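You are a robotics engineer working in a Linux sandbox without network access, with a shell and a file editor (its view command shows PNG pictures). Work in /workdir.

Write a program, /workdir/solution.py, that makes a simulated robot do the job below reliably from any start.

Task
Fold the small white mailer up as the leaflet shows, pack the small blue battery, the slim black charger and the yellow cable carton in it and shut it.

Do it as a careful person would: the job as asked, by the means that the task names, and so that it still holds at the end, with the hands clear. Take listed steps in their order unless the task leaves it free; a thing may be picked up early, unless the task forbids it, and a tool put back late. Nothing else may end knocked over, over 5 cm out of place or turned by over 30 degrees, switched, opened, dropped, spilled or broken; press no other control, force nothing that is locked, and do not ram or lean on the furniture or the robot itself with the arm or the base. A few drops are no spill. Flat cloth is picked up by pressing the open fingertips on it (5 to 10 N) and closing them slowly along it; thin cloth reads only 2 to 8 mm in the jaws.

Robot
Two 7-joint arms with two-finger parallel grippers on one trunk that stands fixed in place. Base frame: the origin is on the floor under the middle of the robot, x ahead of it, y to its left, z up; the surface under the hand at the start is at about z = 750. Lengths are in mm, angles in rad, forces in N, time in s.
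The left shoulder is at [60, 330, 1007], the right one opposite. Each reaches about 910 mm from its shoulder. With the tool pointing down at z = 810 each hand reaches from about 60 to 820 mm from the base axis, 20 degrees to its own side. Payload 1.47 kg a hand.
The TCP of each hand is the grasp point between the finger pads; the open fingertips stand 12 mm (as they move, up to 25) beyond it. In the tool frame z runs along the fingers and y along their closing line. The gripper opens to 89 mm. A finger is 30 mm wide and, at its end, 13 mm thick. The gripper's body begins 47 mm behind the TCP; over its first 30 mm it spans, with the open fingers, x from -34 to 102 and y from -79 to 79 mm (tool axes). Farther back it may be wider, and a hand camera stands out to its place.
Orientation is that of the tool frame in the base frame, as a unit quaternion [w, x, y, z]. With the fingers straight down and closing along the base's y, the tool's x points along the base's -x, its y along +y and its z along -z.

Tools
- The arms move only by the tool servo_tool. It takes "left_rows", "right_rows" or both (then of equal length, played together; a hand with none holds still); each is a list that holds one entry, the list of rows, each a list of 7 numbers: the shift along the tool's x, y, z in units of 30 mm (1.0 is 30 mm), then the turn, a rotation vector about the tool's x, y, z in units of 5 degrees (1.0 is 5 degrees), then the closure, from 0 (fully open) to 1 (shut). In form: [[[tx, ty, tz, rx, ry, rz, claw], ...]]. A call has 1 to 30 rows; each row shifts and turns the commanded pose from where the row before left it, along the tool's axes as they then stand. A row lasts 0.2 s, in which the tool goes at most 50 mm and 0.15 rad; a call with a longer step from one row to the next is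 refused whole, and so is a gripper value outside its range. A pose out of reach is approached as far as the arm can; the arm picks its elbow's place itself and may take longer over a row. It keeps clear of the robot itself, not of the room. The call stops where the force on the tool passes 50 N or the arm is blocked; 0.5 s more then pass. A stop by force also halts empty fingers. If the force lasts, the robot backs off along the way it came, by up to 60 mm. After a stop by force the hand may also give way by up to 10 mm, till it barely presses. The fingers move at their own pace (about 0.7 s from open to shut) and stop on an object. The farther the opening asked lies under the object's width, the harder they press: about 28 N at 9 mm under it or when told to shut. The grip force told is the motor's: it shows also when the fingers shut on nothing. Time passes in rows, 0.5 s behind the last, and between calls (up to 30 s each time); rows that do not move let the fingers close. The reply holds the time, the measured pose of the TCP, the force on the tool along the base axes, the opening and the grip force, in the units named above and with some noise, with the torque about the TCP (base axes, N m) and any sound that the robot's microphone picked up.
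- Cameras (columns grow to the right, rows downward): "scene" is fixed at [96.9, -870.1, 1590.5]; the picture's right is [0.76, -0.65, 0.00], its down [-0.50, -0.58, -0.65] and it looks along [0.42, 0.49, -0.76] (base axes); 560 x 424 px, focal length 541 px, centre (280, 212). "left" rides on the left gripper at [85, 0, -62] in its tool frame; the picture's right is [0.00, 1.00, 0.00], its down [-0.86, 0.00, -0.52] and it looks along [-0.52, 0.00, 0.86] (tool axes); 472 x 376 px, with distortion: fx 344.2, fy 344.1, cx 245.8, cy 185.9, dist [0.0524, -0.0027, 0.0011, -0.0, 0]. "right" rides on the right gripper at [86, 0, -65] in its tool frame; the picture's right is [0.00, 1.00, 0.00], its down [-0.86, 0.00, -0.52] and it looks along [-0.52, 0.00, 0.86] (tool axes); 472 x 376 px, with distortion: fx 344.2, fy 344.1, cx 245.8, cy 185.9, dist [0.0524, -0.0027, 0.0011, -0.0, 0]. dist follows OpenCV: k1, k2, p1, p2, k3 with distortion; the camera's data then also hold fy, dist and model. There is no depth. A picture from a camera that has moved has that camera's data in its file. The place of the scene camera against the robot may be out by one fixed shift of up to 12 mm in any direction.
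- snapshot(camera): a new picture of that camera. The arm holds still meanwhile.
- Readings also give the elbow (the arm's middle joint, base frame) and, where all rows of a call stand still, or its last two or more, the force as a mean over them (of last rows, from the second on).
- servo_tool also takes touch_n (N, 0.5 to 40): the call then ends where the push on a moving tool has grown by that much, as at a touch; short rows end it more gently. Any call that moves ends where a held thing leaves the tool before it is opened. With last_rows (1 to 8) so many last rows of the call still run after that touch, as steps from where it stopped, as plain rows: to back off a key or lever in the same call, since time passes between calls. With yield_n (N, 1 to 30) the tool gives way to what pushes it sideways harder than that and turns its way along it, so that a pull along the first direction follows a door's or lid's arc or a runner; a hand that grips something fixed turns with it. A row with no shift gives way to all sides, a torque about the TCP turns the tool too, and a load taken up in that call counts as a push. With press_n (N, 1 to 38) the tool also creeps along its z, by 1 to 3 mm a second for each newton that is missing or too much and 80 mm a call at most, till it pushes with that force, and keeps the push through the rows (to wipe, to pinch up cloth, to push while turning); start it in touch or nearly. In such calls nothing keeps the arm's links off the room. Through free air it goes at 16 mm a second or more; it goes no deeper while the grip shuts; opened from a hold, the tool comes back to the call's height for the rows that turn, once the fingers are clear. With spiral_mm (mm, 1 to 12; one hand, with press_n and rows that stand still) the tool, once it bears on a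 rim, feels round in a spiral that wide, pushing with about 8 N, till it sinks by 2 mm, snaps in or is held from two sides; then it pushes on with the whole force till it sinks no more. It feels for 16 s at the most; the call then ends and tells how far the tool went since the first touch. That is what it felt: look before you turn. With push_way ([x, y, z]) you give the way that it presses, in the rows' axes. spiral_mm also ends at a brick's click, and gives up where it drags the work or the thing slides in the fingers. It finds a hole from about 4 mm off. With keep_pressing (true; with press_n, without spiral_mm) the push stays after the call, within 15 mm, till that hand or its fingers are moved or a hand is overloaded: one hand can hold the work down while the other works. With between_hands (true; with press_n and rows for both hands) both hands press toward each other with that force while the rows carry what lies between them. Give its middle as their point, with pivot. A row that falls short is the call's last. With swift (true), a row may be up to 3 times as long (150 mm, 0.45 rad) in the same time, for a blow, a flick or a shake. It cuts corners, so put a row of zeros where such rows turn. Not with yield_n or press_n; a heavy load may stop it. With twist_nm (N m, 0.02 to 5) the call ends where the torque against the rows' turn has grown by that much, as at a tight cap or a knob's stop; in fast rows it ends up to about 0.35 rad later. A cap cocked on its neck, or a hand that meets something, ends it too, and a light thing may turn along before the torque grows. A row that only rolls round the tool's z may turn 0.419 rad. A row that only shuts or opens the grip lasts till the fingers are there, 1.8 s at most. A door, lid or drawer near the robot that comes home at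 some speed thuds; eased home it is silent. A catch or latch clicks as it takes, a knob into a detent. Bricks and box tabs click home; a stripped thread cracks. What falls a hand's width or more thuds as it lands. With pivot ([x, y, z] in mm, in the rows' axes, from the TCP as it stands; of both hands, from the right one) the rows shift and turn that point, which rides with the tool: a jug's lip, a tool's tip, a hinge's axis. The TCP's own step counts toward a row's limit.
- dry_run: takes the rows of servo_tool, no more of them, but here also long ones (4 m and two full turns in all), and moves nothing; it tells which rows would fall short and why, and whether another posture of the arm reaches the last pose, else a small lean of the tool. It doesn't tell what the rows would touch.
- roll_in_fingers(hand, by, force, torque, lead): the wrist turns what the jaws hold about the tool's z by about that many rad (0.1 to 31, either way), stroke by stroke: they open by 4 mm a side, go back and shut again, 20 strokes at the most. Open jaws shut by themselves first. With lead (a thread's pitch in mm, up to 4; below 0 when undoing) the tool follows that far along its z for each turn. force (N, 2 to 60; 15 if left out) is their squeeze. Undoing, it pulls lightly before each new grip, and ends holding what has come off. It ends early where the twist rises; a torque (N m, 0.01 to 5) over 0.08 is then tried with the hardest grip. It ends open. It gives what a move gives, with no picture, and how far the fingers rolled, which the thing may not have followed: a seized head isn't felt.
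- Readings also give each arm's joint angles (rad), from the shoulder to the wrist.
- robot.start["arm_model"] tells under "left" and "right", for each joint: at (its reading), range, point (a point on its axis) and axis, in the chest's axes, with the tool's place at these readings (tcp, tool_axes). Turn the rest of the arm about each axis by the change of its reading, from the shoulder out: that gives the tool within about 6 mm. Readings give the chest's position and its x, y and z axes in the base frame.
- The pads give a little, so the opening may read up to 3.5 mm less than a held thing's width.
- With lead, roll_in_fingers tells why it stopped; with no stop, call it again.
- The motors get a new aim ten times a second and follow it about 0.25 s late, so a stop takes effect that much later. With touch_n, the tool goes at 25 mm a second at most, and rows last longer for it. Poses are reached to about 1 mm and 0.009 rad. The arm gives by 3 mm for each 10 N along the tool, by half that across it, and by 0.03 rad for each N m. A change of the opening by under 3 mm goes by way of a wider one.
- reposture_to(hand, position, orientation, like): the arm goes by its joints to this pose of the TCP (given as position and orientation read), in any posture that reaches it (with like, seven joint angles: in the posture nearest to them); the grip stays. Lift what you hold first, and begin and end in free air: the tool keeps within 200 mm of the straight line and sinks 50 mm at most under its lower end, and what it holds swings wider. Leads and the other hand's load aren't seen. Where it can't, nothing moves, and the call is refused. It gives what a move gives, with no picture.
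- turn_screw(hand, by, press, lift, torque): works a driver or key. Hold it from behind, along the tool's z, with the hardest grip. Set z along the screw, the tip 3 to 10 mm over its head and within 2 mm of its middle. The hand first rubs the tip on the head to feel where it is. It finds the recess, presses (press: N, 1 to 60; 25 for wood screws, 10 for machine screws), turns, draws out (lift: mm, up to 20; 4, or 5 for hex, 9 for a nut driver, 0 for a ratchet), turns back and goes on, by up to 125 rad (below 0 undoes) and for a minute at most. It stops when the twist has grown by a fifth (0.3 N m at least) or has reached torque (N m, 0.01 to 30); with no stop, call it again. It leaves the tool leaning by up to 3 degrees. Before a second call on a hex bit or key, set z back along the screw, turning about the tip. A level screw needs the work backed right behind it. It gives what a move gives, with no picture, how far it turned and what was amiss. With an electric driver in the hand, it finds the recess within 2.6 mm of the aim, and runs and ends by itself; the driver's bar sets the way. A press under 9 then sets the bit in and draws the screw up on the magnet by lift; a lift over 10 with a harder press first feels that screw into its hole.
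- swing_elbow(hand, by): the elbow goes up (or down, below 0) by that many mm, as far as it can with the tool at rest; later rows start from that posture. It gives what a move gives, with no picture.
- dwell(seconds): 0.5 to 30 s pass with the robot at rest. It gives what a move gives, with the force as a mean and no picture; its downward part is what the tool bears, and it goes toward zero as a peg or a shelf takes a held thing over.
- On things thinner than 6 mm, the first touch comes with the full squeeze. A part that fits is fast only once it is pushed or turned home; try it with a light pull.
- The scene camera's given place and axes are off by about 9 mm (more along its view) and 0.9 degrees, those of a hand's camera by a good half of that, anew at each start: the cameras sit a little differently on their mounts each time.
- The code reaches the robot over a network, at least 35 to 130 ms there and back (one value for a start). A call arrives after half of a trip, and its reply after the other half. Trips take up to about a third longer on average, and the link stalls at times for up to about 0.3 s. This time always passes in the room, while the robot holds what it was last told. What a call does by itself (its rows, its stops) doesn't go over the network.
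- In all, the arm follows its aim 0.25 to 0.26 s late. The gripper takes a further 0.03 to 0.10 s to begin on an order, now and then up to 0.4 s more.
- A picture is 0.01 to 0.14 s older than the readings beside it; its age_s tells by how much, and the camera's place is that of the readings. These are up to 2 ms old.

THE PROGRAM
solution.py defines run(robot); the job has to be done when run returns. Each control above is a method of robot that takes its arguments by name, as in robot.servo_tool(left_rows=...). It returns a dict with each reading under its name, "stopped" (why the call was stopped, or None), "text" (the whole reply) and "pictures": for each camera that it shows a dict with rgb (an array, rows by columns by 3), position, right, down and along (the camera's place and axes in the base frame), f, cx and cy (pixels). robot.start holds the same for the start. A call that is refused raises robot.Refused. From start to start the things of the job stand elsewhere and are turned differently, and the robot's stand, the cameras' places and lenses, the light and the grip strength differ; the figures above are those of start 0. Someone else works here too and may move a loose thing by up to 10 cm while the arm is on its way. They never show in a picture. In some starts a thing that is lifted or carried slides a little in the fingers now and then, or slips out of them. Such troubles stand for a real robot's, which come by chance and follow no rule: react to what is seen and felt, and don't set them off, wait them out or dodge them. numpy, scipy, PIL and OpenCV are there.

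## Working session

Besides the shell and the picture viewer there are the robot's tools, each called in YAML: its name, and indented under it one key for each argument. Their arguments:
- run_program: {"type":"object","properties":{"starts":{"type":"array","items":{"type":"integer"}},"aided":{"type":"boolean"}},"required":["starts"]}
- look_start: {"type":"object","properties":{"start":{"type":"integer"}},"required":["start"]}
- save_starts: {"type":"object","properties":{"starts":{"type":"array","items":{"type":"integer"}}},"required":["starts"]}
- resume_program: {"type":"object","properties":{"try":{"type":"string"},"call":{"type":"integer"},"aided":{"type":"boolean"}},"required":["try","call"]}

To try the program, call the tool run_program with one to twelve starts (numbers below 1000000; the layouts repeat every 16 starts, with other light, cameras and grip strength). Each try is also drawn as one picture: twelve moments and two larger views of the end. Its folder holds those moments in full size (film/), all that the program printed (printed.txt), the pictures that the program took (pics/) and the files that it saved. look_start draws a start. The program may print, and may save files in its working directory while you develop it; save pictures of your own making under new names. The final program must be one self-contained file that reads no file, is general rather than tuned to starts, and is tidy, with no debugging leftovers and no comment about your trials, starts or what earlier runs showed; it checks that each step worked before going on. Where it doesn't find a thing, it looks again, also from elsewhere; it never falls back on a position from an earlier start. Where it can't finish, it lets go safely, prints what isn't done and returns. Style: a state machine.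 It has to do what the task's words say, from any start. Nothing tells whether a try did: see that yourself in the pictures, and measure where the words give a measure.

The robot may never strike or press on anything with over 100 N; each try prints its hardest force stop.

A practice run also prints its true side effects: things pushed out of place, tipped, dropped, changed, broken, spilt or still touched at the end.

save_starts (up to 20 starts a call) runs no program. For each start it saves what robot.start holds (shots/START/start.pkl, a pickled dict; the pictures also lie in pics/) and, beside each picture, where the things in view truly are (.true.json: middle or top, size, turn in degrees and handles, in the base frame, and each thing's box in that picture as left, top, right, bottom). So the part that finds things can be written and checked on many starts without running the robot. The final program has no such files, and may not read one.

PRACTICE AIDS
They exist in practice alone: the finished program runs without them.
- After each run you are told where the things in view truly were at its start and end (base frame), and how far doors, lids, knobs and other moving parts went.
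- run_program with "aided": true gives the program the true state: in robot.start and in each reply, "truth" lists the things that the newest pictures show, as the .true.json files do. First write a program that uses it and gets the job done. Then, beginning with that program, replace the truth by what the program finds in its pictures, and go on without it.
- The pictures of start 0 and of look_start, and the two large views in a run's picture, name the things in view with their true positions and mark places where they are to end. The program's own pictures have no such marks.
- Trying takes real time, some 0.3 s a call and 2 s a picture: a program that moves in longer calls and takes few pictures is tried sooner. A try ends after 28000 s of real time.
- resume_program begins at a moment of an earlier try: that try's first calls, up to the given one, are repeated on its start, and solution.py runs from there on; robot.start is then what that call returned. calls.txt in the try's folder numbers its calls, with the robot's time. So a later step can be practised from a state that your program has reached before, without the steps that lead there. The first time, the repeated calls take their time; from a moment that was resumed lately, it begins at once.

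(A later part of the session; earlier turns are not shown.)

```bash
cd /workdir && cat dev/a_base.py
```

```text
"""Folds the small white mailer, packs the battery, the charger and the cable carton, and shuts it.

Lengths are in mm, angles in degrees, forces in N.  Most moves are written in the mailer's frame:
its origin lies on the table under the middle of the floor, x runs towards the right wall and
y towards the lid.  Azimuths count from x.  Moves are written for the right hand and mirrored
for the left.  Card springs back, so each crease is folded further than it is to stay.
"""
import itertools
import math
import re
from collections import namedtuple

import cv2
import numpy as np
from scipy.spatial.transform import Rotation
import time #D
_log = open('log.txt', 'w') #D
STOP = None #D
def log(*a): print(*a, file=_log, flush=True) #D

X, Y, Z = np.eye(3)
LEFT, RIGHT = HANDS = ('left', 'right')
SIDE = {LEFT: -1, RIGHT: 1}
OTHER = {LEFT: RIGHT, RIGHT: LEFT}
SHOULDER = {LEFT: np.array([60., 330., 1007.]), RIGHT: np.array([60., -330., 1007.])}
TABLE = 750.
FULL_OPENING = 88.9
TIP = (15., 8.3)                      # half sizes of the shut fingertips
CAMERA, GAZE = np.array([85., 0., -63.]), np.array([-0.52, 0., 0.86])   # in the tool's axes
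WRIST = 247.                          # its distance behind the TCP
REACH = 680.                          # of the wrist, with the elbow still well bent
BRISK = dict(step=48., turn=0.14)      # the most that a row shifts and turns (rad)
ELBOW_OUT = 400.                      # the room's wall may be near


class Trouble(Exception):
    """A step did not work.  `back_to` names an earlier step that has to be done again."""

    def __init__(self, message, back_to=None):
        super().__init__(message)
        self.back_to = back_to


# ---------------------------------------------------------------- geometry

def vec(*values):
    return np.array(values, float)


def norm(v):
    return float(np.linalg.norm(v))


def sind(angle):
    return math.sin(math.radians(angle))


def cosd(angle):
    return math.cos(math.radians(angle))


def wrap(angle):
    return (angle + 180) % 360 - 180


def heading(v):
    return math.degrees(math.atan2(v[1], v[0]))


def flat(azimuth):
    return vec(cosd(azimuth), sind(azimuth), 0)


def expm(rotvec):
    return cv2.Rodrigues(np.asarray(rotvec, float))[0]


def logm(R):
    return Rotation.from_matrix(R).as_rotvec()


def rot(axis, angle):
    return expm(axis / norm(axis) * math.radians(angle))


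def ramp(x, low, high):
    """0 at `low`, 1 at `high`, level beyond."""
    return np.clip((x - low) / (high - low), 0, 1)


class Frame(namedtuple('Frame', 'x y yaw')):
    """A place on the table."""

    @property
    def origin(self):
        return vec(self.x, self.y, TABLE)

    @property
    def axes(self):
        return rot(Z, self.yaw)

    def world(self, points):
        return points @ self.axes.T + self.origin

    def local(self, points):
        return (points - self.origin) @ self.axes


BASE = Frame(0., 0., 0.)


# ---------------------------------------------------------------- hand poses

Way = namedtuple('Way', 'p R claw rows')   # a pose to pass, the closure and the least number of rows


def claw_for(width):
    return 1 - width / FULL_OPENING


def tip_length(claw):
    """How far the fingertips stand beyond the TCP."""
    return float(np.interp(claw, np.linspace(0, 1, 9), [12.1, 16.4, 19.6, 22.0, 23.8, 24.9, 25.4, 25.2, 24.4]))


def grip(camera, lean_to=0., lean=0.):
    """Fingers down with the camera towards one azimuth, then the hand leant towards another."""
    x = flat(camera)
    return rot(flat(lean_to + 90), lean) @ np.column_stack([x, np.cross(-Z, x), -Z])


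def lean_and_camera(R):
    """The reverse of `grip`: the lean as a rotation vector, and the camera's azimuth."""
    axis = np.cross(-Z, R[:, 2])
    lean = axis / norm(axis) * math.atan2(norm(axis), -R[2, 2]) if norm(axis) > 1e-9 else np.zeros(3)
    return lean, heading(expm(-lean) @ R[:, 0])


def tip_at(point, R, width=0., rows=1):
    claw = claw_for(width)
    return Way(vec(*point) - R[:, 2] * tip_length(claw), R, claw, rows)


def corner(point, R, towards, rows=1):
    """Shut fingers with that edge of their tip which lies `towards` a direction at `point`."""
    return tip_at(vec(*point) - R[:, 0] * math.copysign(TIP[0], R[:, 0] @ towards), R, rows=rows)


def viewing(point, R, distance, width=0.):
    """The hand's camera looks at `point` from this distance."""
    return Way(vec(*point) - R @ (CAMERA + distance * GAZE), R, claw_for(width), 1)


def moved(way, *shift):
    return way._replace(p=way.p + vec(*shift))


def drawn_back(way, distance):
    return way._replace(p=way.p - distance * way.R[:, 2])


def turned(way, point, R):
    return way._replace(p=point + R @ (way.p - point), R=R @ way.R)


def slow(way, rows):
    return way._replace(rows=rows)


def mirrored(way, side):
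    if side > 0:
        return way
    mirror = np.diag([-1., 1, 1])
    return way._replace(p=mirror @ way.p, R=mirror @ way.R @ np.diag([1., -1, 1]))


# ---------------------------------------------------------------- motion

class Arm:
    """Foresees an arm's joint angles: it follows the tool with the least joint motion."""

    def __init__(self, model, chest):
        self.model = {key: np.array(value, float) for key, value in model.items()}
        self.chest = vec(*chest)
        self.shoulder = self.chest + self.model['point'][0]

    def forward(self, q):
        """The tool's position and axes, the joints' points, and the Jacobian."""
        model, R, shift, axes, points = self.model, np.eye(3), self.chest, [], []
        for axis, point, turn in zip(model['axis'], model['point'], q - model['at']):
            axes.append(R @ axis)
            points.append(R @ point + shift)
            step = expm(axis * turn)
            shift, R = shift + R @ (point - step @ point), R @ step
        p, axes, points = R @ model['tcp'] + shift, np.array(axes), np.array(points)
        return p, R @ model['tool_axes'].T, points, np.r_[np.cross(axes, p - points).T / 300, axes.T]

    def follow(self, q, p, R, joints=np.ones(7)):
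        """The joint angles for a pose near by, if only some joints may move."""
        for _ in range(2):
            at, axes, _, J = self.forward(q)
            J = J * joints
            step = J.T @ np.linalg.solve(J @ J.T + 1e-4 * np.eye(6), np.r_[(p - at) / 300, logm(R @ axes.T)])
            q = q + step / max(1., abs(step).max() / 0.5)
        return q

    def posture(self, p, R):
        """The joint angles that suit a pose: the elbow up, and turned inwards where it would stand out."""
        q, level = vec(self.model['at'][0], 0, 0, 1.9, 0, 1.2, 0), vec(1, 1, 0, 1, 1, 1, 1)
        q[0] += math.radians(wrap(heading(p - self.shoulder) - heading(self.forward(q)[0] - self.shoulder))) \
            * self.model['axis'][0, 2]
        at, axes = self.forward(q)[:2]
        (lean, camera), goal_lean = lean_and_camera(axes), lean_and_camera(R)[0]
        for t in (0.25, 0.5, 0.75, 1.):
            q = self.follow(q, at + t * (p - at), expm(lean + t * (goal_lean - lean)) @ grip(camera), level)
        q[6] += logm(self.forward(q)[1].T @ R)[2] * np.sign(self.model['axis'][6] @ self.model['tool_axes'][2])
        q = self.follow(q, p, R, level)
        q[6] = (q[6] + 3.25) % math.tau - 3.25
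        while q[1] < 0 and q[2] < 0.7 and q[6] > -2.9 and abs(self.elbow(q)[1]) > ELBOW_OUT - 35:
            q = self.follow(q + vec(-0.15, 0, 0.15, 0, 0, 0, 0), p, R, level)
        return q

    def ease(self, p, R):
        """How far, roughly in mm, a pose keeps from the arm's limits; and the arm's elbow, wrist and tool there."""
        q = self.posture(p, R)
        at, _, points, _ = self.forward(q)
        wrist = p - WRIST * R[:, 2]
        return min(640 - norm(points[5] - points[0]) - 5 * norm(at - p),
                   300 * (2.93 - q[3]), 200 * (q[5] - 0.15), 150 * (2.95 - abs(q[6])),
                   *(norm((wrist - shoulder)[:2]) - 190 for shoulder in SHOULDER.values())), \
            np.array([points[3], points[5], wrist, p])

    def elbow(self, q):
        return self.forward(q)[2][3]

    def stations(self, start, goal, tolerance):
        """Postures up to `goal`, so close together that the tool keeps to its straight line between them."""
        (p0, R0), (p1, R1) = self.forward(start)[:2], self.forward(goal)[:2]
        middle = (start + goal) / 2
        p, R = self.forward(middle)[:2]
        along = R0[:, 2] + R1[:, 2]
        tilt, off = np.cross(R[:, 2], along / norm(along)), (p0 + p1) / 2 - p
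        if norm(off) + 100 * norm(tilt) < tolerance or abs(goal - start).max() < 0.4:
            return [goal]
        middle = self.follow(middle, p + off, expm(tilt) @ R, vec(1, 1, 0, 1, 1, 1, 1))
        return self.stations(start, middle, tolerance * 1.1) + self.stations(middle, goal, tolerance * 1.1)


class Hands:
    """Moves both hands through poses given in `frame`, and tells their readings in it."""

    def __init__(self, robot):
        self.robot = robot
        self.reading = robot.start
        self.frame = BASE
        self.heard = ''
        self.arm = {h: Arm(robot.start['arm_model'][h], robot.start['chest position']) for h in HANDS}
        self.claw = {h: float(np.clip(claw_for(self.width(h)), 0, 1)) for h in HANDS}
        self.command = {h: self.measured(h) for h in HANDS}
        self.calls = 0; self.card = {}; self.mock = type(robot).__name__ == 'Fake'; globals()['BOT'] = self; self.truth = {} #D
        self.note(robot.start) #D
        for h in HANDS: #D
            if robot.start[h + '_gripper_force'] > 10: self.claw[h] = 1. #D
            if norm(self.force(h)) > 4: self.command[h] = (self.command[h][0] - self.give(h) @ self.force(h), self.command[h][1]) #D

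    def note(self, r): #D
        for t in r.get('truth', []): self.truth[t['name']] = t #D
    def say(self, tag, hs=HANDS, **card): #D
        self.card.update(card) #D
        if self.mock and self.robot.rec: self.robot.rec[-1]['tag'] = tag #D
        L = self.reading; f = lambda a: '(' + ' '.join('%.0f' % x for x in a) + ')' #D
        o = ' '.join(f"{''.join(w[0] for w in t['name'][19:].split())}={t['now']:.0f}" for t in sorted(L.get('truth', []), key=lambda t: t['name']) if 'now' in t and 'mailer' in t['name'] and abs(t['now']) > 2) #D
        for t in L.get('truth', []): #D
            if t['name'] == 'small white mailer': o += f" M{f(self.frame.local(vec(*t['centre'])))} y{wrap(t['yaw'] - self.frame.yaw):.0f} t{t['tilt']}" #D
        for h in HANDS: #D
            a = [self.truth.get(f'small white mailer {h} {n}', {}).get('now', 0) for n in ('outer wall', 'wall top', 'inner wall')] #D
            if a[2] > 40 and a[1] < 80 or tag.startswith(('press', 'sq')) and a[2] > 40: a = np.cumsum(a); o += ' tab%s(%.1f %.1f)' % (h[0], 88.2 + sum(l * cosd(x) for l, x in zip((63.1, 6.8, 64), a)), 1.4 + sum(l * sind(x) for l, x in zip((63.1, 6.8, 64), a))) #D
        log(f'[{self.calls}] {tag} t={L["clock"]:.0f}', *[f'{h[0]}{f(self.tip(h))}F{f(self.force(h))}' + (f'w{self.width(h):.1f}' if self.width(h) > 0.5 else '') for h in hs], o) #D
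    def seen(self, place, angles, share, before): #D
        t = self.truth.get('small white mailer'); d = lambda a, b: '(%.1f %.1f %.1f)' % (*a.local(b.origin)[:2], wrap(b.yaw - a.yaw)) #D
        log(f'   [{self.calls}] look share {share:.2f} moved', d(before, place), 'at', np.round(place).tolist(), {k: round(angles[k]) for k in Eyes.SHAKY if k in angles}, 'err ' + d(Frame(*t['centre'][:2], t['yaw']), place) if t else '') #D
    def keep(self, kind, views, **more): #D
        if not self.mock: __import__('pickle').dump(dict(pictures=[(v.hand, v.picture, v.mount.copy()) for v in views], truth=self.truth, hands={h: (*self.measured(h), self.width(h)) for h in HANDS}, **more), open(f'{kind}_{self.calls:03d}.pkl', 'wb')) #D
    def cheat(self, name, place, share, period=360): #D
        t = self.truth.get(name) #D
        if not t: return place, share #D
        true = Frame(*t['centre'][:2], place.yaw + wrap((t['yaw'] - place.yaw) * 360 / period) * period / 360) #D
        if share < 0.56 or norm(true.origin - place.origin) + abs(true.yaw - place.yaw) > 6: log('   CHEAT'); return true, 1. #D
        return place, share #D
    def saw(self, thing, score, place): #D
        t = self.truth.get(thing.name) #D
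        log(f'   [{self.calls}] saw {thing.name} {score:.2f}', np.round(place).tolist(), 'err %.0f %.0f %.0f' % (place.x - t['centre'][0], place.y - t['centre'][1], wrap(2 * (place.yaw - t['yaw'])) / 2) if t else '') #D
    def measured(self, hand):
        return vec(*self.reading[hand + '_position']), \
            Rotation.from_quat(np.roll(self.reading[hand + '_orientation'], -1)).as_matrix()

    def joints(self, hand):
        return vec(*self.reading[hand + '_joint angles'])

    def width(self, hand):
        return self.reading[hand + '_width']

    def tip(self, hand):
        p, R = self.measured(hand)
        return self.frame.local(p + R[:, 2] * tip_length(claw_for(self.width(hand))))

    def force(self, hand):
        return vec(*self.reading.get(hand + '_mean force', self.reading[hand + '_ft_force'])) @ self.frame.axes

    def give(self, hand):
        """The arm's compliance in mm/N, which depends on how far it reaches out."""
        out = (self.command[hand][0] - SHOULDER[hand])[:2]
        k = 450 / norm(out)
        stiffness = [[1.72, 0, -0.95 * k ** 0.6], [0, 1.17 * k ** 0.9, 0], [-0.95 * k ** 0.6, 0, 2.11 * k]]
        axes = rot(Z, heading(out) - self.frame.yaw)
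        return axes @ np.linalg.inv(stiffness) @ axes.T

    def aim(self, hand, shift=(0, 0, 0), rows=1):
        """The pose that the hand was last told, shifted."""
        p, R = self.command[hand]
        return Way(self.frame.local(p) + vec(*shift), self.frame.axes.T @ R, self.claw[hand], rows)

    def risen(self, hand, height):
        return self.aim(hand, max(0., height - self.tip(hand)[2]) * Z)

    def unloaded(self, hand, shift=(0, 0, 0), rows=1):
        """The pose in which the hand stands where it does, but bears no load."""
        return self.aim(hand, self.give(hand) @ self.force(hand) + vec(*shift), rows)

    def bearing(self, hand, force):
        """The pose in which the hand would bear `force`."""
        shift = 0.9 * self.give(hand) @ (self.force(hand) - force)
        shift *= not self.mock #D
        return self.aim(hand, shift, max(2, math.ceil(norm(shift) / 3.5)))

    def interpolate(self, start, ways, step, turn):
        """One pose a row, in the base frame."""
        p, (lean, camera), poses = start[0], lean_and_camera(start[1]), []
        for way in ways:
            goal = self.frame.world(way.p)
            goal_lean, goal_camera = lean_and_camera(self.frame.axes @ way.R)

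            def between(t):
                return expm(lean + t * (goal_lean - lean)) @ grip(camera + t * wrap(goal_camera - camera))
            angle = 8 * max(norm(logm(between(t).T @ between(t + 1 / 8))) for t in (0, 3 / 8, 7 / 8))
            rows = max(way.rows, math.ceil(norm(goal - p) / step - 1e-6), math.ceil(angle / turn))
            poses += [(p + t * (goal - p), between(t), way.claw) for t in np.arange(1, rows + 1) / rows]
            p, lean, camera = goal, goal_lean, goal_camera
        return poses

    def play(self, poses, **options):
        """One call of the servo."""
        rows = {}
        for hand, path in poses.items():
            (p, R), steps = self.command[hand], []
            for next_p, next_R, claw in path:
                step = (*(next_p - p) @ R / 30, *np.degrees(logm(R.T @ next_R)) / 5, claw)
                steps.append([round(float(value), 5) for value in step])
                p, R = next_p, next_R
            rows[hand + '_rows'] = [steps]
        self.reading = self.robot.servo_tool(**rows, **options)
        self.heard += ' '.join(re.findall(r'heard:.*', self.reading['text']))
        self.calls += 1; self.note(self.reading) #D
        odd = [l for l in self.reading['text'].split('\n') if l.split(':')[0].replace('left_','').replace('right_','') not in ('clock','position','orientation','ft_force','torque','width','gripper_force','joint angles','elbow','chest position','chest axes','mean force','still pressing with') and 'so far' not in l and 'allow a turn' not in l and 'as much as was asked' not in l and l] #D
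        if odd and 'touch_n' not in options: log('   ODD', self.calls, [o.replace('approached as far as the arm can', '')[:150] for o in odd], [np.round(self.joints(h), 1).tolist() for h in HANDS] if 'reach' in str(odd) else '') #D
        if self.reading['left_elbow'][1] > 425 and LEFT in poses: log('   ELBOW', np.round(self.reading['left_elbow'])) #D
        stopped = self.reading['stopped'] or ('out of reach' in self.reading['text'] and 'out of reach')
        for hand in HANDS if stopped else poses:
            p, R = self.measured(hand)
            if hand in poses:
                aim, turn, self.claw[hand] = poses[hand][-1]
            if stopped:
                self.command[hand] = p, R
                continue
            if norm(self.reading[hand + '_ft_force']) < 2.5:   # in free air the reading shows how the aim has drifted
                aim = aim + min(0.7, 0.1 + norm(aim - self.command[hand][0]) / 150) * (p - aim)
                turn = expm(0.5 * logm(R @ turn.T)) @ turn
            self.command[hand] = aim, turn
        return stopped

    def go(self, ways, step=40., turn=0.13, **options):
        """Plays the hands' ways together.  Returns whether a touch that was asked for ended them."""
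        todo = {hand: self.interpolate(self.command[hand], path, step, turn) for hand, path in ways.items() if path}
        remaining = max(map(len, todo.values()), default=0)
        todo = {hand: poses + poses[-1:] * (remaining - len(poses)) for hand, poses in todo.items()}
        while remaining:
            count, before = min(remaining, 30), {hand: (*self.command[hand], self.claw[hand]) for hand in HANDS}
            stopped = self.play({hand: poses[:count] for hand, poses in todo.items()}, **options)
            if stopped and 'held thing' in stopped:
                # Card that glides along a finger is reported as lost; the steps' own checks tell a real loss.
                row = re.search(r'row (\d+)', self.reading['text'])
                count = min(count, max(1, int(row.group(1)) - 1)) if row else count
                self.take_up({hand: todo[hand][count - 1] if hand in todo else before[hand] for hand in HANDS})
                self.heard += ' lost'
            elif stopped:
                if 'touch_n' in options and 'reach' not in stopped:
                    return True
                raise Trouble(f'the arm stopped ({stopped})')
            todo = {hand: poses[count:] for hand, poses in todo.items()}
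            remaining -= count
        return False

    def take_up(self, poses):
        """A stop relaxes both hands; this brings them back to their aims."""
        for _ in range(3):
            stopped = self.play({
                hand: self.interpolate(self.command[hand], [Way(self.frame.local(p), self.frame.axes.T @ R, claw, 4)], math.inf, math.inf)
                for hand, (p, R, claw) in poses.items()})
            if not stopped:
                return
            if 'held thing' not in stopped:
                break
        raise Trouble(f'the arm stopped ({stopped})')

    def move(self, hand, *ways, **options):
        return self.go({hand: list(ways)}, **options)

    def in_reach(self, hand, way):
        """The way, shifted level until the wrist is neither too far from its shoulder nor too near either."""
        for name, shoulder in SHOULDER.items():
            x, y, z = self.frame.world(way.p - WRIST * way.R[:, 2]) - shoulder
            distance = math.hypot(x, y)
            allowed = np.clip(distance, 205, math.sqrt(REACH ** 2 - z ** 2) if name == hand else math.inf)
            way = way._replace(p=way.p + (allowed / distance - 1) * vec(x, y, 0) @ self.frame.axes)
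        return way

    def wanders(self, hand, ways):
        """Whether the servo would leave the arm in an awkward posture, or swing its elbow out on the way."""
        arm, q = self.arm[hand], self.joints(hand)
        limit = max(ELBOW_OUT, abs(arm.elbow(q)[1]) + 1)
        for p, R, _ in self.interpolate(self.command[hand], ways, *BRISK.values()):
            q = arm.follow(q, p, R)
            if abs(arm.elbow(q)[1]) > limit:
                return True
        return abs(q - arm.posture(p, R)).max() > 0.5

    def by_joints(self, hand, way):
        """Goes to a pose and into the posture that suits it."""
        arm, goal = self.arm[hand], (self.frame.world(way.p), self.frame.axes @ way.R)
        if abs(way.claw - self.claw[hand]) > 0.01:
            self.move(hand, self.aim(hand)._replace(claw=way.claw))
        height = max(0., min(self.tip(hand)[2], way.p[2]))
        stations = arm.stations(self.joints(hand), arm.posture(*goal), 8 + height / 6)
        for q in stations:
            p, R = goal if q is stations[-1] else arm.forward(q)[:2]
            self.reading = self.robot.reposture_to(
                hand=hand, position=p.tolist(), orientation=np.roll(Rotation.from_matrix(R).as_quat(), 1).tolist(),
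                like=np.clip(q, *arm.model['range'].T).tolist())
            self.command[hand] = self.measured(hand)
            self.calls += 1; self.note(self.reading); abs(q - self.joints(hand)).max() > 0.2 and log('   POSTURE', np.degrees(q).round(), np.degrees(self.joints(hand)).round()) #D
            if self.reading['stopped']:
                raise Trouble(f"the arm stopped ({self.reading['stopped']})")

    def travel(self, ways):
        """Brisk moves through free air, one hand after the other."""
        for hand, path in ways.items():
            plain = []
            for way in (self.in_reach(hand, way) for way in path):
                if not self.wanders(hand, plain + [way]):
                    plain.append(way)
                    continue
                self.move(hand, *plain, **BRISK)
                plain = []
                try:
                    self.by_joints(hand, way)
                except self.robot.Refused as why:
                    log('   REFUSED', why) #D
                    plain = [way]
            self.move(hand, *plain, **BRISK)

    def press(self, hand, force):
        """Builds up a downward push in two steps."""
        for share in (0.75, 1.):
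            self.move(hand, self.bearing(hand, share * force * Z))
```

run_program:
  starts: [65,70,72,73,75,78,66,67,68,69,71,74]
  aided: true

```text
start 65: the program ran to its end; ended at 708 s after 344 calls; force stops 0; side effects: none; picture: runs/076_start65/film.png
truly, at the start (base frame, mm): small white mailer middle [592.0, -20.0, 751.0], turned 159.0 degrees; small blue battery middle [719.0, 205.0, 759.0], turned -171.0 degrees; small white mailer inside top [591.0, -24.0, 753.0], turned 159.0 degrees; slim black charger middle [636.0, -304.0, 758.0], turned 56.0 degrees; yellow cable carton middle [799.0, -206.0, 758.0], turned -159.0 degrees; small white mailer tuck flap middle [507.0, -247.0, 751.0], turned to -0.0 degrees (shut 90.0, open 0.0); small white mailer right front ear middle [521.0, 94.0, 751.0], turned to -0.0 degrees (shut 90.0, open 0.0); small white mailer right lid wing middle [440.0, -138.0, 751.0], turned to 0.0 degrees (shut 90.0, open 0.0); small white mailer right inner wall middle [416.0, 47.0, 751.0], turned to -0.0 degrees (shut 90.0, open 0.0); small white mailer right wall top middle [448.0, 35.0, 751.0], turned to -0.0 degrees (shut 90.0, open 0.0); small white mailer right outer wall middle [480.0, 22.0, 751.0], turned to -0.0 degrees (shut 90.0, open 0.0); small white mailer lid middle [534.0, -174.0, 751.0], turned to -0.0 degrees (shut 90.0, open 0.0); small white mailer right back ear middle [463.0, -58.0, 751.0], turned to 0.0 degrees (shut 90.0, open 0.0); small white mailer front wall middle [622.0, 57.0, 751.0], turned to 0.0 degrees (shut 90.0, open 0.0); small white mailer back wall middle [563.0, -98.0, 751.0], turned to -0.0 degrees (shut 90.0, open 0.0); red switch of the socket block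 middle [530.0, 405.0, 778.0], turned to -12.0 degrees (shut -12.0, open 12.0)
truly, at the end (base frame, mm): small white mailer left wall top middle [456.0, 102.0, 815.0], turned to 86.0 degrees (shut 90.0, open 0.0); small white mailer left outer wall middle [456.0, 105.0, 783.0], turned to 89.6 degrees (shut 90.0, open 0.0); small white mailer left lid wing middle [459.0, 93.0, 789.0], turned to 90.1 degrees (shut 90.0, open 0.0); small white mailer left front ear middle [424.0, 102.0, 784.0], turned to 89.4 degrees (shut 90.0, open 0.0); small white mailer right wall top middle [451.0, -69.0, 814.0], turned to 92.0 degrees (shut 90.0, open 0.0); small white mailer lid middle [455.0, 16.0, 812.0], turned to 93.3 degrees (shut 90.0, open 0.0); small white mailer right outer wall middle [450.0, -72.0, 783.0], turned to 89.5 degrees (shut 90.0, open 0.0); small white mailer right lid wing middle [454.0, -61.0, 789.0], turned to 90.3 degrees (shut 90.0, open 0.0); small white mailer right inner wall middle [451.0, -65.0, 784.0], turned to 87.3 degrees (shut 90.0, open 0.0); small white mailer right front ear middle [419.0, -68.0, 784.0], turned to 89.4 degrees (shut 90.0, open 0.0); small white mailer back wall middle [505.0, 15.0, 783.0], turned to 89.3 degrees (shut 90.0, open 0.0); small white mailer tuck flap middle [405.0, 18.0, 782.0], turned to 86.0 degrees (shut 90.0, open 0.0); small white mailer front wall middle [399.0, 18.0, 783.0], turned to 84.2 degrees (shut 90.0, open 0.0)
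truly, parts that move: small white mailer tuck flap turns from 90 (shut) to 0 (open) degrees: -0 at the start, -0.8 to 112.8 on the way, 86 at the end; small white mailer right front ear turns from 90 (shut) to 0 (open) degrees: -0 at the start, -27.9 to 172 on the way, 89.4 at the end; small white mailer right lid wing turns from 90 (shut) to 0 (open) degrees: 0 at the start, 0 to 172 on the way, 90.3 at the end; small white mailer right inner wall turns from 90 (shut) to 0 (open) degrees: -0 at the start, -0.1 to 109.2 on the way, 87.3 at the end; small white mailer right wall top turns from 90 (shut) to 0 (open) degrees: -0 at the start, -1.1 to 97.1 on the way, 92 at the end; small white mailer right outer wall turns from 90 (shut) to 0 (open) degrees: -0 at the start, -0 to 90.5 on the way, 89.5 at the end; small white mailer lid turns from 90 (shut) to 0 (open) degrees: -0 at the start, -6.5 to 93.5 on the way, 93.3 at the end; small white mailer right back ear turns from 90 (shut) to 0 (open) degrees: 0 at the start, -45.9 to 172 on the way, 89.4 at the end
The mailer is folded, packed and shut.

start 70: the program ran to its end; ended at 742 s after 337 calls; force stops 0; side effects: none; picture: runs/076_start70/film.png
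truly, at the start (base frame, mm): small white mailer middle [571.0, 96.0, 751.0], turned -50.0 degrees; small blue battery middle [681.0, 348.0, 759.0], turned 177.0 degrees; small white mailer inside top [574.0, 98.0, 753.0], turned -50.0 degrees; slim black charger middle [795.0, -64.0, 758.0], turned -29.0 degrees; yellow cable carton middle [789.0, -208.0, 758.0], turned -32.0 degrees; small white mailer right front ear middle [578.0, -39.0, 751.0], turned to -0.0 degrees (shut 90.0, open 0.0); small white mailer left inner wall middle [449.0, 240.0, 751.0], turned to -0.0 degrees (shut 90.0, open 0.0); small white mailer left wall top middle [471.0, 214.0, 751.0], turned to -0.0 degrees (shut 90.0, open 0.0); small white mailer left outer wall middle [493.0, 187.0, 751.0], turned to -0.0 degrees (shut 90.0, open 0.0); small white mailer front wall middle [508.0, 42.0, 751.0], turned to 0.0 degrees (shut 90.0, open 0.0); small white mailer left front ear middle [439.0, 125.0, 751.0], turned to -0.0 degrees (shut 90.0, open 0.0); small white mailer right wall top middle [671.0, -22.0, 751.0], turned to -0.0 degrees (shut 90.0, open 0.0); small white mailer left back ear middle [564.0, 230.0, 751.0], turned to 0.0 degrees (shut 90.0, open 0.0); small white mailer right outer wall middle [649.0, 4.0, 751.0], turned to -0.0 degrees (shut 90.0, open 0.0); small white mailer right inner wall middle [693.0, -48.0, 751.0], turned to -0.0 degrees (shut 90.0, open 0.0); small white mailer left lid wing middle [632.0, 278.0, 751.0], turned to 0.0 degrees (shut 90.0, open 0.0)
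truly, at the end (base frame, mm): small white mailer left wall top middle [450.0, 160.0, 815.0], turned to 87.0 degrees (shut 90.0, open 0.0); small white mailer left outer wall middle [450.0, 163.0, 783.0], turned to 89.5 degrees (shut 90.0, open 0.0); small white mailer left lid wing middle [452.0, 151.0, 789.0], turned to 90.8 degrees (shut 90.0, open 0.0); small white mailer left inner wall middle [449.0, 156.0, 784.0], turned to 92.4 degrees (shut 90.0, open 0.0); small white mailer left front ear middle [418.0, 161.0, 784.0], turned to 89.4 degrees (shut 90.0, open 0.0); small white mailer right wall top middle [444.0, -11.0, 814.0], turned to 92.7 degrees (shut 90.0, open 0.0); small white mailer lid middle [449.0, 74.0, 812.0], turned to 92.9 degrees (shut 90.0, open 0.0); small white mailer right outer wall middle [444.0, -14.0, 783.0], turned to 89.5 degrees (shut 90.0, open 0.0); small white mailer right lid wing middle [447.0, -2.0, 789.0], turned to 90.5 degrees (shut 90.0, open 0.0); small white mailer right inner wall middle [444.0, -7.0, 784.0], turned to 86.6 degrees (shut 90.0, open 0.0); small white mailer right front ear middle [412.0, -10.0, 784.0], turned to 89.4 degrees (shut 90.0, open 0.0); small white mailer back wall middle [498.0, 73.0, 783.0], turned to 89.7 degrees (shut 90.0, open 0.0); small white mailer tuck flap middle [399.0, 76.0, 782.0], turned to 86.3 degrees (shut 90.0, open 0.0); small white mailer front wall middle [392.0, 76.0, 783.0], turned to 84.4 degrees (shut 90.0, open 0.0)
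truly, parts that move: small white mailer right front ear turns from 90 (shut) to 0 (open) degrees: -0 at the start, -28.1 to 172 on the way, 89.4 at the end; small white mailer left inner wall turns from 90 (shut) to 0 (open) degrees: -0 at the start, -0 to 108.4 on the way, 92.4 at the end; small white mailer left wall top turns from 90 (shut) to 0 (open) degrees: -0 at the start, -0 to 96.7 on the way, 87 at the end; small white mailer left outer wall turns from 90 (shut) to 0 (open) degrees: -0 at the start, -0 to 90.7 on the way, 89.5 at the end; small white mailer front wall turns from 90 (shut) to 0 (open) degrees: 0 at the start, 0 to 147.5 on the way, 84.4 at the end; small white mailer left front ear turns from 90 (shut) to 0 (open) degrees: -0 at the start, -28.1 to 172 on the way, 89.4 at the end; small white mailer right wall top turns from 90 (shut) to 0 (open) degrees: -0 at the start, -1 to 95.7 on the way, 92.7 at the end; small white mailer left back ear turns from 90 (shut) to 0 (open) degrees: 0 at the start, -40.2 to 172 on the way, 89.4 at the end
The mailer is folded, packed and shut.

start 72: the program ran to its end; ended at 730 s after 343 calls; force stops 0; side effects: none; picture: runs/076_start72/film.png
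truly, at the start (base frame, mm): small white mailer middle [484.0, 35.0, 751.0], turned -89.0 degrees; small blue battery middle [651.0, 280.0, 759.0], turned -34.0 degrees; small white mailer inside top [488.0, 35.0, 753.0], turned -89.0 degrees; slim black charger middle [575.0, -246.0, 758.0], turned 107.0 degrees; yellow cable carton middle [587.0, -321.0, 758.0], turned -111.0 degrees; small white mailer left front ear middle [401.0, 141.0, 751.0], turned to -0.0 degrees (shut 90.0, open 0.0); small white mailer left outer wall middle [482.0, 155.0, 751.0], turned to -0.0 degrees (shut 90.0, open 0.0); small white mailer left wall top middle [482.0, 190.0, 751.0], turned to -0.0 degrees (shut 90.0, open 0.0); small white mailer left inner wall middle [481.0, 224.0, 751.0], turned to 0.0 degrees (shut 90.0, open 0.0); small white mailer right inner wall middle [486.0, -154.0, 751.0], turned to 0.0 degrees (shut 90.0, open 0.0); small white mailer right wall top middle [485.0, -120.0, 751.0], turned to -0.0 degrees (shut 90.0, open 0.0); small white mailer right outer wall middle [485.0, -85.0, 751.0], turned to -0.0 degrees (shut 90.0, open 0.0); small white mailer right front ear middle [403.0, -74.0, 751.0], turned to -0.0 degrees (shut 90.0, open 0.0); small white mailer left back ear middle [564.0, 143.0, 751.0], turned to 0.0 degrees (shut 90.0, open 0.0); small white mailer front wall middle [401.0, 34.0, 751.0], turned to 0.0 degrees (shut 90.0, open 0.0); small white mailer right back ear middle [566.0, -72.0, 751.0], turned to 0.0 degrees (shut 90.0, open 0.0)
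truly, at the end (base frame, mm): small white mailer left wall top middle [389.0, 96.0, 815.0], turned to 88.3 degrees (shut 90.0, open 0.0); small white mailer left outer wall middle [389.0, 99.0, 783.0], turned to 89.5 degrees (shut 90.0, open 0.0); small white mailer left lid wing middle [394.0, 87.0, 789.0], turned to 90.4 degrees (shut 90.0, open 0.0); small white mailer left inner wall middle [389.0, 92.0, 784.0], turned to 91.0 degrees (shut 90.0, open 0.0); small white mailer left front ear middle [357.0, 96.0, 784.0], turned to 89.4 degrees (shut 90.0, open 0.0); small white mailer right wall top middle [387.0, -75.0, 814.0], turned to 93.3 degrees (shut 90.0, open 0.0); small white mailer lid middle [392.0, 10.0, 812.0], turned to 94.5 degrees (shut 90.0, open 0.0); small white mailer right outer wall middle [387.0, -78.0, 783.0], turned to 89.5 degrees (shut 90.0, open 0.0); small white mailer right lid wing middle [392.0, -66.0, 789.0], turned to 90.8 degrees (shut 90.0, open 0.0); small white mailer right inner wall middle [387.0, -71.0, 783.0], turned to 86.1 degrees (shut 90.0, open 0.0); small white mailer right front ear middle [355.0, -74.0, 784.0], turned to 89.4 degrees (shut 90.0, open 0.0); small white mailer right back ear middle [417.0, -75.0, 782.0], turned to 89.4 degrees (shut 90.0, open 0.0); small white mailer back wall middle [440.0, 10.0, 783.0], turned to 88.1 degrees (shut 90.0, open 0.0); small white mailer tuck flap middle [341.0, 11.0, 782.0], turned to 84.6 degrees (shut 90.0, open 0.0); small white mailer front wall middle [333.0, 11.0, 783.0], turned to 84.5 degrees (shut 90.0, open 0.0); red switch of the socket block middle [480.0, 405.0, 778.0], turned to -12.0 degrees (shut -12.0, open 12.0)
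truly, parts that move: small white mailer left front ear turns from 90 (shut) to 0 (open) degrees: -0 at the start, -35 to 172 on the way, 89.4 at the end; small white mailer left outer wall turns from 90 (shut) to 0 (open) degrees: -0 at the start, -0 to 90.7 on the way, 89.5 at the end; small white mailer left wall top turns from 90 (shut) to 0 (open) degrees: -0 at the start, -0 to 96.9 on the way, 88.3 at the end; small white mailer left inner wall turns from 90 (shut) to 0 (open) degrees: 0 at the start, 0 to 109.4 on the way, 91 at the end; small white mailer right inner wall turns from 90 (shut) to 0 (open) degrees: 0 at the start, -0.1 to 108.5 on the way, 86.1 at the end; small white mailer right wall top turns from 90 (shut) to 0 (open) degrees: -0 at the start, -1.1 to 95.3 on the way, 93.3 at the end; small white mailer right outer wall turns from 90 (shut) to 0 (open) degrees: -0 at the start, -0 to 90.7 on the way, 89.5 at the end; small white mailer right front ear turns from 90 (shut) to 0 (open) degrees: -0 at the start, -35 to 172 on the way, 89.4 at the end
Trouble in "pack the charger": there was nothing under the fingers
The mailer is folded, packed and shut.

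start 73: the program ran to its end; ended at 785 s after 379 calls; force stops 0; side effects: none; picture: runs/076_start73/film.png
truly, at the start (base frame, mm): small white mailer middle [613.0, 115.0, 751.0], turned 3.0 degrees; small blue battery middle [635.0, 436.0, 759.0], turned 129.0 degrees; small white mailer inside top [613.0, 119.0, 753.0], turned 3.0 degrees; slim black charger middle [742.0, -61.0, 758.0], turned -30.0 degrees; yellow cable carton middle [733.0, -169.0, 758.0], turned 28.0 degrees; small white mailer left lid wing middle [504.0, 273.0, 751.0], turned to 0.0 degrees (shut 90.0, open 0.0); small white mailer left back ear middle [501.0, 190.0, 751.0], turned to 0.0 degrees (shut 90.0, open 0.0); small white mailer lid middle [603.0, 280.0, 751.0], turned to -0.0 degrees (shut 90.0, open 0.0); small white mailer tuck flap middle [599.0, 357.0, 751.0], turned to -0.0 degrees (shut 90.0, open 0.0); small white mailer left wall top middle [459.0, 106.0, 751.0], turned to -0.0 degrees (shut 90.0, open 0.0); small white mailer back wall middle [608.0, 198.0, 751.0], turned to -0.0 degrees (shut 90.0, open 0.0); small white mailer left outer wall middle [494.0, 108.0, 751.0], turned to -0.0 degrees (shut 90.0, open 0.0); small white mailer left inner wall middle [425.0, 104.0, 751.0], turned to -0.0 degrees (shut 90.0, open 0.0); small white mailer left front ear middle [511.0, 28.0, 751.0], turned to -0.0 degrees (shut 90.0, open 0.0); small white mailer right lid wing middle [703.0, 285.0, 751.0], turned to 0.0 degrees (shut 90.0, open 0.0); small white mailer right back ear middle [716.0, 203.0, 751.0], turned to 0.0 degrees (shut 90.0, open 0.0)
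truly, at the end (base frame, mm): small white mailer left wall top middle [438.0, 167.0, 815.0], turned to 89.0 degrees (shut 90.0, open 0.0); small white mailer left outer wall middle [438.0, 171.0, 783.0], turned to 89.5 degrees (shut 90.0, open 0.0); small white mailer left lid wing middle [441.0, 159.0, 789.0], turned to 90.4 degrees (shut 90.0, open 0.0); small white mailer left inner wall middle [438.0, 164.0, 784.0], turned to 90.4 degrees (shut 90.0, open 0.0); small white mailer left front ear middle [406.0, 167.0, 783.0], turned to 89.4 degrees (shut 90.0, open 0.0); small white mailer right wall top middle [440.0, -3.0, 814.0], turned to 94.8 degrees (shut 90.0, open 0.0); small white mailer lid middle [441.0, 82.0, 812.0], turned to 92.8 degrees (shut 90.0, open 0.0); small white mailer right outer wall middle [440.0, -6.0, 783.0], turned to 89.6 degrees (shut 90.0, open 0.0); small white mailer right lid wing middle [443.0, 5.0, 789.0], turned to 90.6 degrees (shut 90.0, open 0.0); small white mailer right inner wall middle [440.0, 1.0, 783.0], turned to 84.6 degrees (shut 90.0, open 0.0); small white mailer right front ear middle [408.0, -3.0, 783.0], turned to 89.4 degrees (shut 90.0, open 0.0); small white mailer back wall middle [491.0, 83.0, 783.0], turned to 89.8 degrees (shut 90.0, open 0.0); small white mailer tuck flap middle [391.0, 82.0, 782.0], turned to 86.5 degrees (shut 90.0, open 0.0); small white mailer front wall middle [385.0, 82.0, 783.0], turned to 84.9 degrees (shut 90.0, open 0.0); mailer leaflet middle [689.0, -444.0, 883.0], turned -88.0 degrees
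truly, parts that move: small white mailer left lid wing turns from 90 (shut) to 0 (open) degrees: 0 at the start, 0 to 172 on the way, 90.4 at the end; small white mailer left back ear turns from 90 (shut) to 0 (open) degrees: 0 at the start, -40.3 to 172 on the way, 89.4 at the end; small white mailer lid turns from 90 (shut) to 0 (open) degrees: -0 at the start, -6.8 to 92.9 on the way, 92.8 at the end; small white mailer tuck flap turns from 90 (shut) to 0 (open) degrees: -0 at the start, -0.9 to 116.5 on the way, 86.5 at the end; small white mailer left wall top turns from 90 (shut) to 0 (open) degrees: -0 at the start, -0 to 95.9 on the way, 89 at the end; small white mailer back wall turns from 90 (shut) to 0 (open) degrees: -0 at the start, -0 to 152.5 on the way, 89.8 at the end; small white mailer left outer wall turns from 90 (shut) to 0 (open) degrees: -0 at the start, -0 to 90.7 on the way, 89.5 at the end; small white mailer left inner wall turns from 90 (shut) to 0 (open) degrees: -0 at the start, -0 to 108.6 on the way, 90.4 at the end
Trouble in "pack the cable carton": the yellow cable carton is not in the fingers
Trouble in "pack the battery": the small blue battery is not in the fingers
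The mailer is folded, packed and shut.

start 75: the program ran to its end; ended at 765 s after 349 calls; force stops 0; side effects: none; picture: runs/076_start75/film.png
truly, at the start (base frame, mm): small white mailer middle [580.0, -80.0, 751.0], turned -83.0 degrees; small blue battery middle [708.0, 208.0, 759.0], turned 17.0 degrees; small white mailer inside top [584.0, -79.0, 753.0], turned -83.0 degrees; slim black charger middle [728.0, -272.0, 758.0], turned -133.0 degrees; yellow cable carton middle [795.0, -387.0, 758.0], turned -79.0 degrees; small white mailer left front ear middle [485.0, 17.0, 751.0], turned to -0.0 degrees (shut 90.0, open 0.0); small white mailer left inner wall middle [555.0, 108.0, 751.0], turned to -0.0 degrees (shut 90.0, open 0.0); small white mailer left wall top middle [560.0, 74.0, 751.0], turned to -0.0 degrees (shut 90.0, open 0.0); small white mailer left outer wall middle [564.0, 39.0, 751.0], turned to -0.0 degrees (shut 90.0, open 0.0); small white mailer front wall middle [498.0, -90.0, 751.0], turned to 0.0 degrees (shut 90.0, open 0.0); small white mailer left back ear middle [647.0, 37.0, 751.0], turned to 0.0 degrees (shut 90.0, open 0.0); small white mailer right front ear middle [512.0, -197.0, 751.0], turned to -0.0 degrees (shut 90.0, open 0.0); small white mailer back wall middle [662.0, -69.0, 751.0], turned to -0.0 degrees (shut 90.0, open 0.0); small white mailer left lid wing middle [730.0, 41.0, 751.0], turned to 0.0 degrees (shut 90.0, open 0.0); small white mailer right outer wall middle [595.0, -199.0, 751.0], turned to -0.0 degrees (shut 90.0, open 0.0); small white mailer right wall top middle [599.0, -233.0, 751.0], turned to -0.0 degrees (shut 90.0, open 0.0)
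truly, at the end (base frame, mm): small white mailer left wall top middle [444.0, 96.0, 815.0], turned to 85.4 degrees (shut 90.0, open 0.0); small white mailer left outer wall middle [444.0, 99.0, 783.0], turned to 89.6 degrees (shut 90.0, open 0.0); small white mailer left lid wing middle [446.0, 88.0, 789.0], turned to 90.2 degrees (shut 90.0, open 0.0); small white mailer left inner wall middle [444.0, 92.0, 784.0], turned to 93.9 degrees (shut 90.0, open 0.0); small white mailer left front ear middle [412.0, 97.0, 784.0], turned to 89.4 degrees (shut 90.0, open 0.0); small white mailer right wall top middle [440.0, -74.0, 814.0], turned to 93.0 degrees (shut 90.0, open 0.0); small white mailer lid middle [443.0, 11.0, 812.0], turned to 92.2 degrees (shut 90.0, open 0.0); small white mailer right outer wall middle [440.0, -78.0, 783.0], turned to 89.6 degrees (shut 90.0, open 0.0); small white mailer right lid wing middle [443.0, -66.0, 789.0], turned to 90.6 degrees (shut 90.0, open 0.0); small white mailer right inner wall middle [440.0, -70.0, 783.0], turned to 86.3 degrees (shut 90.0, open 0.0); small white mailer right front ear middle [409.0, -74.0, 784.0], turned to 89.4 degrees (shut 90.0, open 0.0); small white mailer back wall middle [493.0, 10.0, 783.0], turned to 90.4 degrees (shut 90.0, open 0.0); small white mailer tuck flap middle [393.0, 12.0, 782.0], turned to 87.1 degrees (shut 90.0, open 0.0); small white mailer front wall middle [388.0, 12.0, 783.0], turned to 84.5 degrees (shut 90.0, open 0.0)
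truly, parts that move: small white mailer left front ear turns from 90 (shut) to 0 (open) degrees: -0 at the start, -34.4 to 172 on the way, 89.4 at the end; small white mailer left inner wall turns from 90 (shut) to 0 (open) degrees: -0 at the start, -0 to 107.8 on the way, 93.9 at the end; small white mailer left wall top turns from 90 (shut) to 0 (open) degrees: -0 at the start, -0 to 96.3 on the way, 85.4 at the end; small white mailer left outer wall turns from 90 (shut) to 0 (open) degrees: -0 at the start, -0 to 90.7 on the way, 89.6 at the end; small white mailer front wall turns from 90 (shut) to 0 (open) degrees: 0 at the start, 0 to 149.2 on the way, 84.5 at the end; small white mailer left back ear turns from 90 (shut) to 0 (open) degrees: 0 at the start, -42.6 to 172 on the way, 89.5 at the end; small white mailer right front ear turns from 90 (shut) to 0 (open) degrees: -0 at the start, -34.4 to 172 on the way, 89.4 at the end; small white mailer back wall turns from 90 (shut) to 0 (open) degrees: -0 at the start, -0 to 153.1 on the way, 90.4 at the end
Trouble in "pack the charger": there was nothing under the fingers
The mailer is folded, packed and shut.

start 78: the program ran to its end; ended at 691 s after 346 calls; force stops 0; side effects: none; picture: runs/076_start78/film.png
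truly, at the start (base frame, mm): small white mailer middle [480.0, -29.0, 751.0], turned -63.0 degrees; small blue battery middle [563.0, 220.0, 759.0], turned 41.0 degrees; small white mailer inside top [484.0, -27.0, 753.0], turned -63.0 degrees; slim black charger middle [561.0, -391.0, 758.0], turned 63.0 degrees; yellow cable carton middle [655.0, -299.0, 758.0], turned 7.0 degrees; small white mailer left wall top middle [411.0, 109.0, 751.0], turned to -0.0 degrees (shut 90.0, open 0.0); small white mailer left outer wall middle [426.0, 78.0, 751.0], turned to -0.0 degrees (shut 90.0, open 0.0); small white mailer left back ear middle [505.0, 104.0, 751.0], turned to 0.0 degrees (shut 90.0, open 0.0); small white mailer left inner wall middle [396.0, 140.0, 751.0], turned to -0.0 degrees (shut 90.0, open 0.0); small white mailer left front ear middle [359.0, 30.0, 751.0], turned to -0.0 degrees (shut 90.0, open 0.0); small white mailer right front ear middle [456.0, -162.0, 751.0], turned to -0.0 degrees (shut 90.0, open 0.0); small white mailer left lid wing middle [582.0, 134.0, 751.0], turned to 0.0 degrees (shut 90.0, open 0.0); small white mailer back wall middle [555.0, 8.0, 751.0], turned to -0.0 degrees (shut 90.0, open 0.0); small white mailer front wall middle [406.0, -66.0, 751.0], turned to 0.0 degrees (shut 90.0, open 0.0); small white mailer right wall top middle [550.0, -168.0, 751.0], turned to -0.0 degrees (shut 90.0, open 0.0); small white mailer lid middle [627.0, 45.0, 751.0], turned to -0.0 degrees (shut 90.0, open 0.0)
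truly, at the end (base frame, mm): small white mailer left wall top middle [377.0, 41.0, 815.0], turned to 83.7 degrees (shut 90.0, open 0.0); small white mailer left outer wall middle [377.0, 44.0, 783.0], turned to 89.6 degrees (shut 90.0, open 0.0); small white mailer left lid wing middle [379.0, 33.0, 789.0], turned to 90.1 degrees (shut 90.0, open 0.0); small white mailer left inner wall middle [377.0, 37.0, 785.0], turned to 95.6 degrees (shut 90.0, open 0.0); small white mailer left front ear middle [345.0, 41.0, 784.0], turned to 89.4 degrees (shut 90.0, open 0.0); small white mailer right wall top middle [376.0, -130.0, 814.0], turned to 92.8 degrees (shut 90.0, open 0.0); small white mailer lid middle [378.0, -44.0, 812.0], turned to 92.3 degrees (shut 90.0, open 0.0); small white mailer right outer wall middle [376.0, -133.0, 783.0], turned to 89.6 degrees (shut 90.0, open 0.0); small white mailer right lid wing middle [379.0, -121.0, 789.0], turned to 90.3 degrees (shut 90.0, open 0.0); small white mailer right front ear middle [344.0, -129.0, 784.0], turned to 89.5 degrees (shut 90.0, open 0.0); small white mailer right inner wall middle [376.0, -126.0, 784.0], turned to 86.5 degrees (shut 90.0, open 0.0); small white mailer back wall middle [428.0, -45.0, 783.0], turned to 90.3 degrees (shut 90.0, open 0.0); small white mailer tuck flap middle [328.0, -44.0, 782.0], turned to 87.0 degrees (shut 90.0, open 0.0); small white mailer front wall middle [322.0, -44.0, 783.0], turned to 84.4 degrees (shut 90.0, open 0.0); mailer leaflet middle [595.0, -655.0, 883.0], turned -90.0 degrees
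truly, parts that move: small white mailer left wall top turns from 90 (shut) to 0 (open) degrees: -0 at the start, -0 to 96.1 on the way, 83.7 at the end; small white mailer left outer wall turns from 90 (shut) to 0 (open) degrees: -0 at the start, -0 to 90.7 on the way, 89.6 at the end; small white mailer left back ear turns from 90 (shut) to 0 (open) degrees: 0 at the start, -38.9 to 172 on the way, 89.5 at the end; small white mailer left inner wall turns from 90 (shut) to 0 (open) degrees: -0 at the start, -0 to 109 on the way, 95.6 at the end; small white mailer left front ear turns from 90 (shut) to 0 (open) degrees: -0 at the start, -28.4 to 172 on the way, 89.4 at the end; small white mailer right front ear turns from 90 (shut) to 0 (open) degrees: -0 at the start, -28.4 to 172 on the way, 89.5 at the end; small white mailer left lid wing turns from 90 (shut) to 0 (open) degrees: 0 at the start, 0 to 172 on the way, 90.1 at the end; small white mailer back wall turns from 90 (shut) to 0 (open) degrees: -0 at the start, -0 to 152 on the way, 90.3 at the end
The mailer is folded, packed and shut.

start 66: the program ran to its end; ended at 684 s after 334 calls; force stops 0; side effects: none; picture: runs/076_start66/film.png
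truly, at the start (base frame, mm): small white mailer middle [385.0, 43.0, 751.0], turned -105.0 degrees; small blue battery middle [581.0, 199.0, 759.0], turned 66.0 degrees; small white mailer inside top [389.0, 42.0, 753.0], turned -105.0 degrees; slim black charger middle [581.0, -183.0, 758.0], turned 5.0 degrees; yellow cable carton middle [589.0, -277.0, 758.0], turned 8.0 degrees; small white mailer left outer wall middle [415.0, 159.0, 751.0], turned to -0.0 degrees (shut 90.0, open 0.0); small white mailer left wall top middle [424.0, 192.0, 751.0], turned to -0.0 degrees (shut 90.0, open 0.0); small white mailer left inner wall middle [433.0, 225.0, 751.0], turned to -0.0 degrees (shut 90.0, open 0.0); small white mailer left back ear middle [491.0, 126.0, 751.0], turned to 0.0 degrees (shut 90.0, open 0.0); small white mailer left front ear middle [333.0, 167.0, 751.0], turned to -0.0 degrees (shut 90.0, open 0.0); small white mailer back wall middle [466.0, 22.0, 751.0], turned to -0.0 degrees (shut 90.0, open 0.0); small white mailer left lid wing middle [569.0, 98.0, 751.0], turned to 0.0 degrees (shut 90.0, open 0.0); small white mailer front wall middle [305.0, 64.0, 751.0], turned to 0.0 degrees (shut 90.0, open 0.0); small white mailer right inner wall middle [337.0, -140.0, 751.0], turned to -0.0 degrees (shut 90.0, open 0.0); small white mailer right wall top middle [346.0, -107.0, 751.0], turned to -0.0 degrees (shut 90.0, open 0.0); small white mailer right outer wall middle [355.0, -73.0, 751.0], turned to -0.0 degrees (shut 90.0, open 0.0)
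truly, at the end (base frame, mm): small white mailer left wall top middle [381.0, 104.0, 815.0], turned to 88.9 degrees (shut 90.0, open 0.0); small white mailer left outer wall middle [381.0, 107.0, 783.0], turned to 89.5 degrees (shut 90.0, open 0.0); small white mailer left lid wing middle [386.0, 95.0, 789.0], turned to 90.4 degrees (shut 90.0, open 0.0); small white mailer left inner wall middle [381.0, 100.0, 784.0], turned to 90.4 degrees (shut 90.0, open 0.0); small white mailer left front ear middle [349.0, 104.0, 784.0], turned to 89.4 degrees (shut 90.0, open 0.0); small white mailer right wall top middle [379.0, -67.0, 814.0], turned to 93.3 degrees (shut 90.0, open 0.0); small white mailer lid middle [384.0, 18.0, 812.0], turned to 94.2 degrees (shut 90.0, open 0.0); small white mailer right outer wall middle [379.0, -70.0, 783.0], turned to 89.5 degrees (shut 90.0, open 0.0); small white mailer right lid wing middle [384.0, -59.0, 789.0], turned to 89.8 degrees (shut 90.0, open 0.0); small white mailer right inner wall middle [379.0, -63.0, 783.0], turned to 86.1 degrees (shut 90.0, open 0.0); small white mailer right front ear middle [348.0, -67.0, 784.0], turned to 89.4 degrees (shut 90.0, open 0.0); small white mailer right back ear middle [409.0, -67.0, 782.0], turned to 89.4 degrees (shut 90.0, open 0.0); small white mailer back wall middle [433.0, 18.0, 783.0], turned to 88.4 degrees (shut 90.0, open 0.0); small white mailer tuck flap middle [333.0, 19.0, 782.0], turned to 85.0 degrees (shut 90.0, open 0.0); small white mailer front wall middle [326.0, 19.0, 783.0], turned to 84.6 degrees (shut 90.0, open 0.0); red switch of the socket block middle [430.0, 455.0, 778.0], turned to -12.0 degrees (shut -12.0, open 12.0)
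truly, parts that move: small white mailer left outer wall turns from 90 (shut) to 0 (open) degrees: -0 at the start, -0 to 90.6 on the way, 89.5 at the end; small white mailer left wall top turns from 90 (shut) to 0 (open) degrees: -0 at the start, -0 to 97.6 on the way, 88.9 at the end; small white mailer left inner wall turns from 90 (shut) to 0 (open) degrees: -0 at the start, -0 to 108.5 on the way, 90.4 at the end; small white mailer left back ear turns from 90 (shut) to 0 (open) degrees: 0 at the start, -47.3 to 172 on the way, 89.4 at the end; small white mailer left front ear turns from 90 (shut) to 0 (open) degrees: -0 at the start, -38.2 to 172 on the way, 89.4 at the end; small white mailer back wall turns from 90 (shut) to 0 (open) degrees: -0 at the start, -0 to 154.6 on the way, 88.4 at the end; small white mailer left lid wing turns from 90 (shut) to 0 (open) degrees: 0 at the start, 0 to 172 on the way, 90.4 at the end; small white mailer front wall turns from 90 (shut) to 0 (open) degrees: 0 at the start, 0 to 150.2 on the way, 84.6 at the end
The mailer is folded, packed and shut.

start 67: the program ran to its end; ended at 852 s after 427 calls; force stops 0; side effects: none; picture: runs/076_start67/film.png
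truly, at the start (base frame, mm): small white mailer middle [473.0, -58.0, 751.0], turned -69.0 degrees; small blue battery middle [569.0, 198.0, 759.0], turned -42.0 degrees; small white mailer inside top [477.0, -56.0, 753.0], turned -69.0 degrees; slim black charger middle [677.0, -167.0, 758.0], turned -6.0 degrees; yellow cable carton middle [684.0, -325.0, 758.0], turned -42.0 degrees; small white mailer left inner wall middle [404.0, 118.0, 751.0], turned to -0.0 degrees (shut 90.0, open 0.0); small white mailer left wall top middle [417.0, 86.0, 751.0], turned to -0.0 degrees (shut 90.0, open 0.0); small white mailer left outer wall middle [429.0, 54.0, 751.0], turned to -0.0 degrees (shut 90.0, open 0.0); small white mailer left back ear middle [510.0, 72.0, 751.0], turned to 0.0 degrees (shut 90.0, open 0.0); small white mailer left front ear middle [358.0, 13.0, 751.0], turned to -0.0 degrees (shut 90.0, open 0.0); small white mailer left lid wing middle [590.0, 95.0, 751.0], turned to 0.0 degrees (shut 90.0, open 0.0); small white mailer right front ear middle [436.0, -188.0, 751.0], turned to -0.0 degrees (shut 90.0, open 0.0); small white mailer right outer wall middle [517.0, -170.0, 751.0], turned to -0.0 degrees (shut 90.0, open 0.0); small white mailer right wall top middle [530.0, -202.0, 751.0], turned to -0.0 degrees (shut 90.0, open 0.0); small white mailer front wall middle [396.0, -88.0, 751.0], turned to 0.0 degrees (shut 90.0, open 0.0); small white mailer right inner wall middle [542.0, -234.0, 751.0], turned to -0.0 degrees (shut 90.0, open 0.0)
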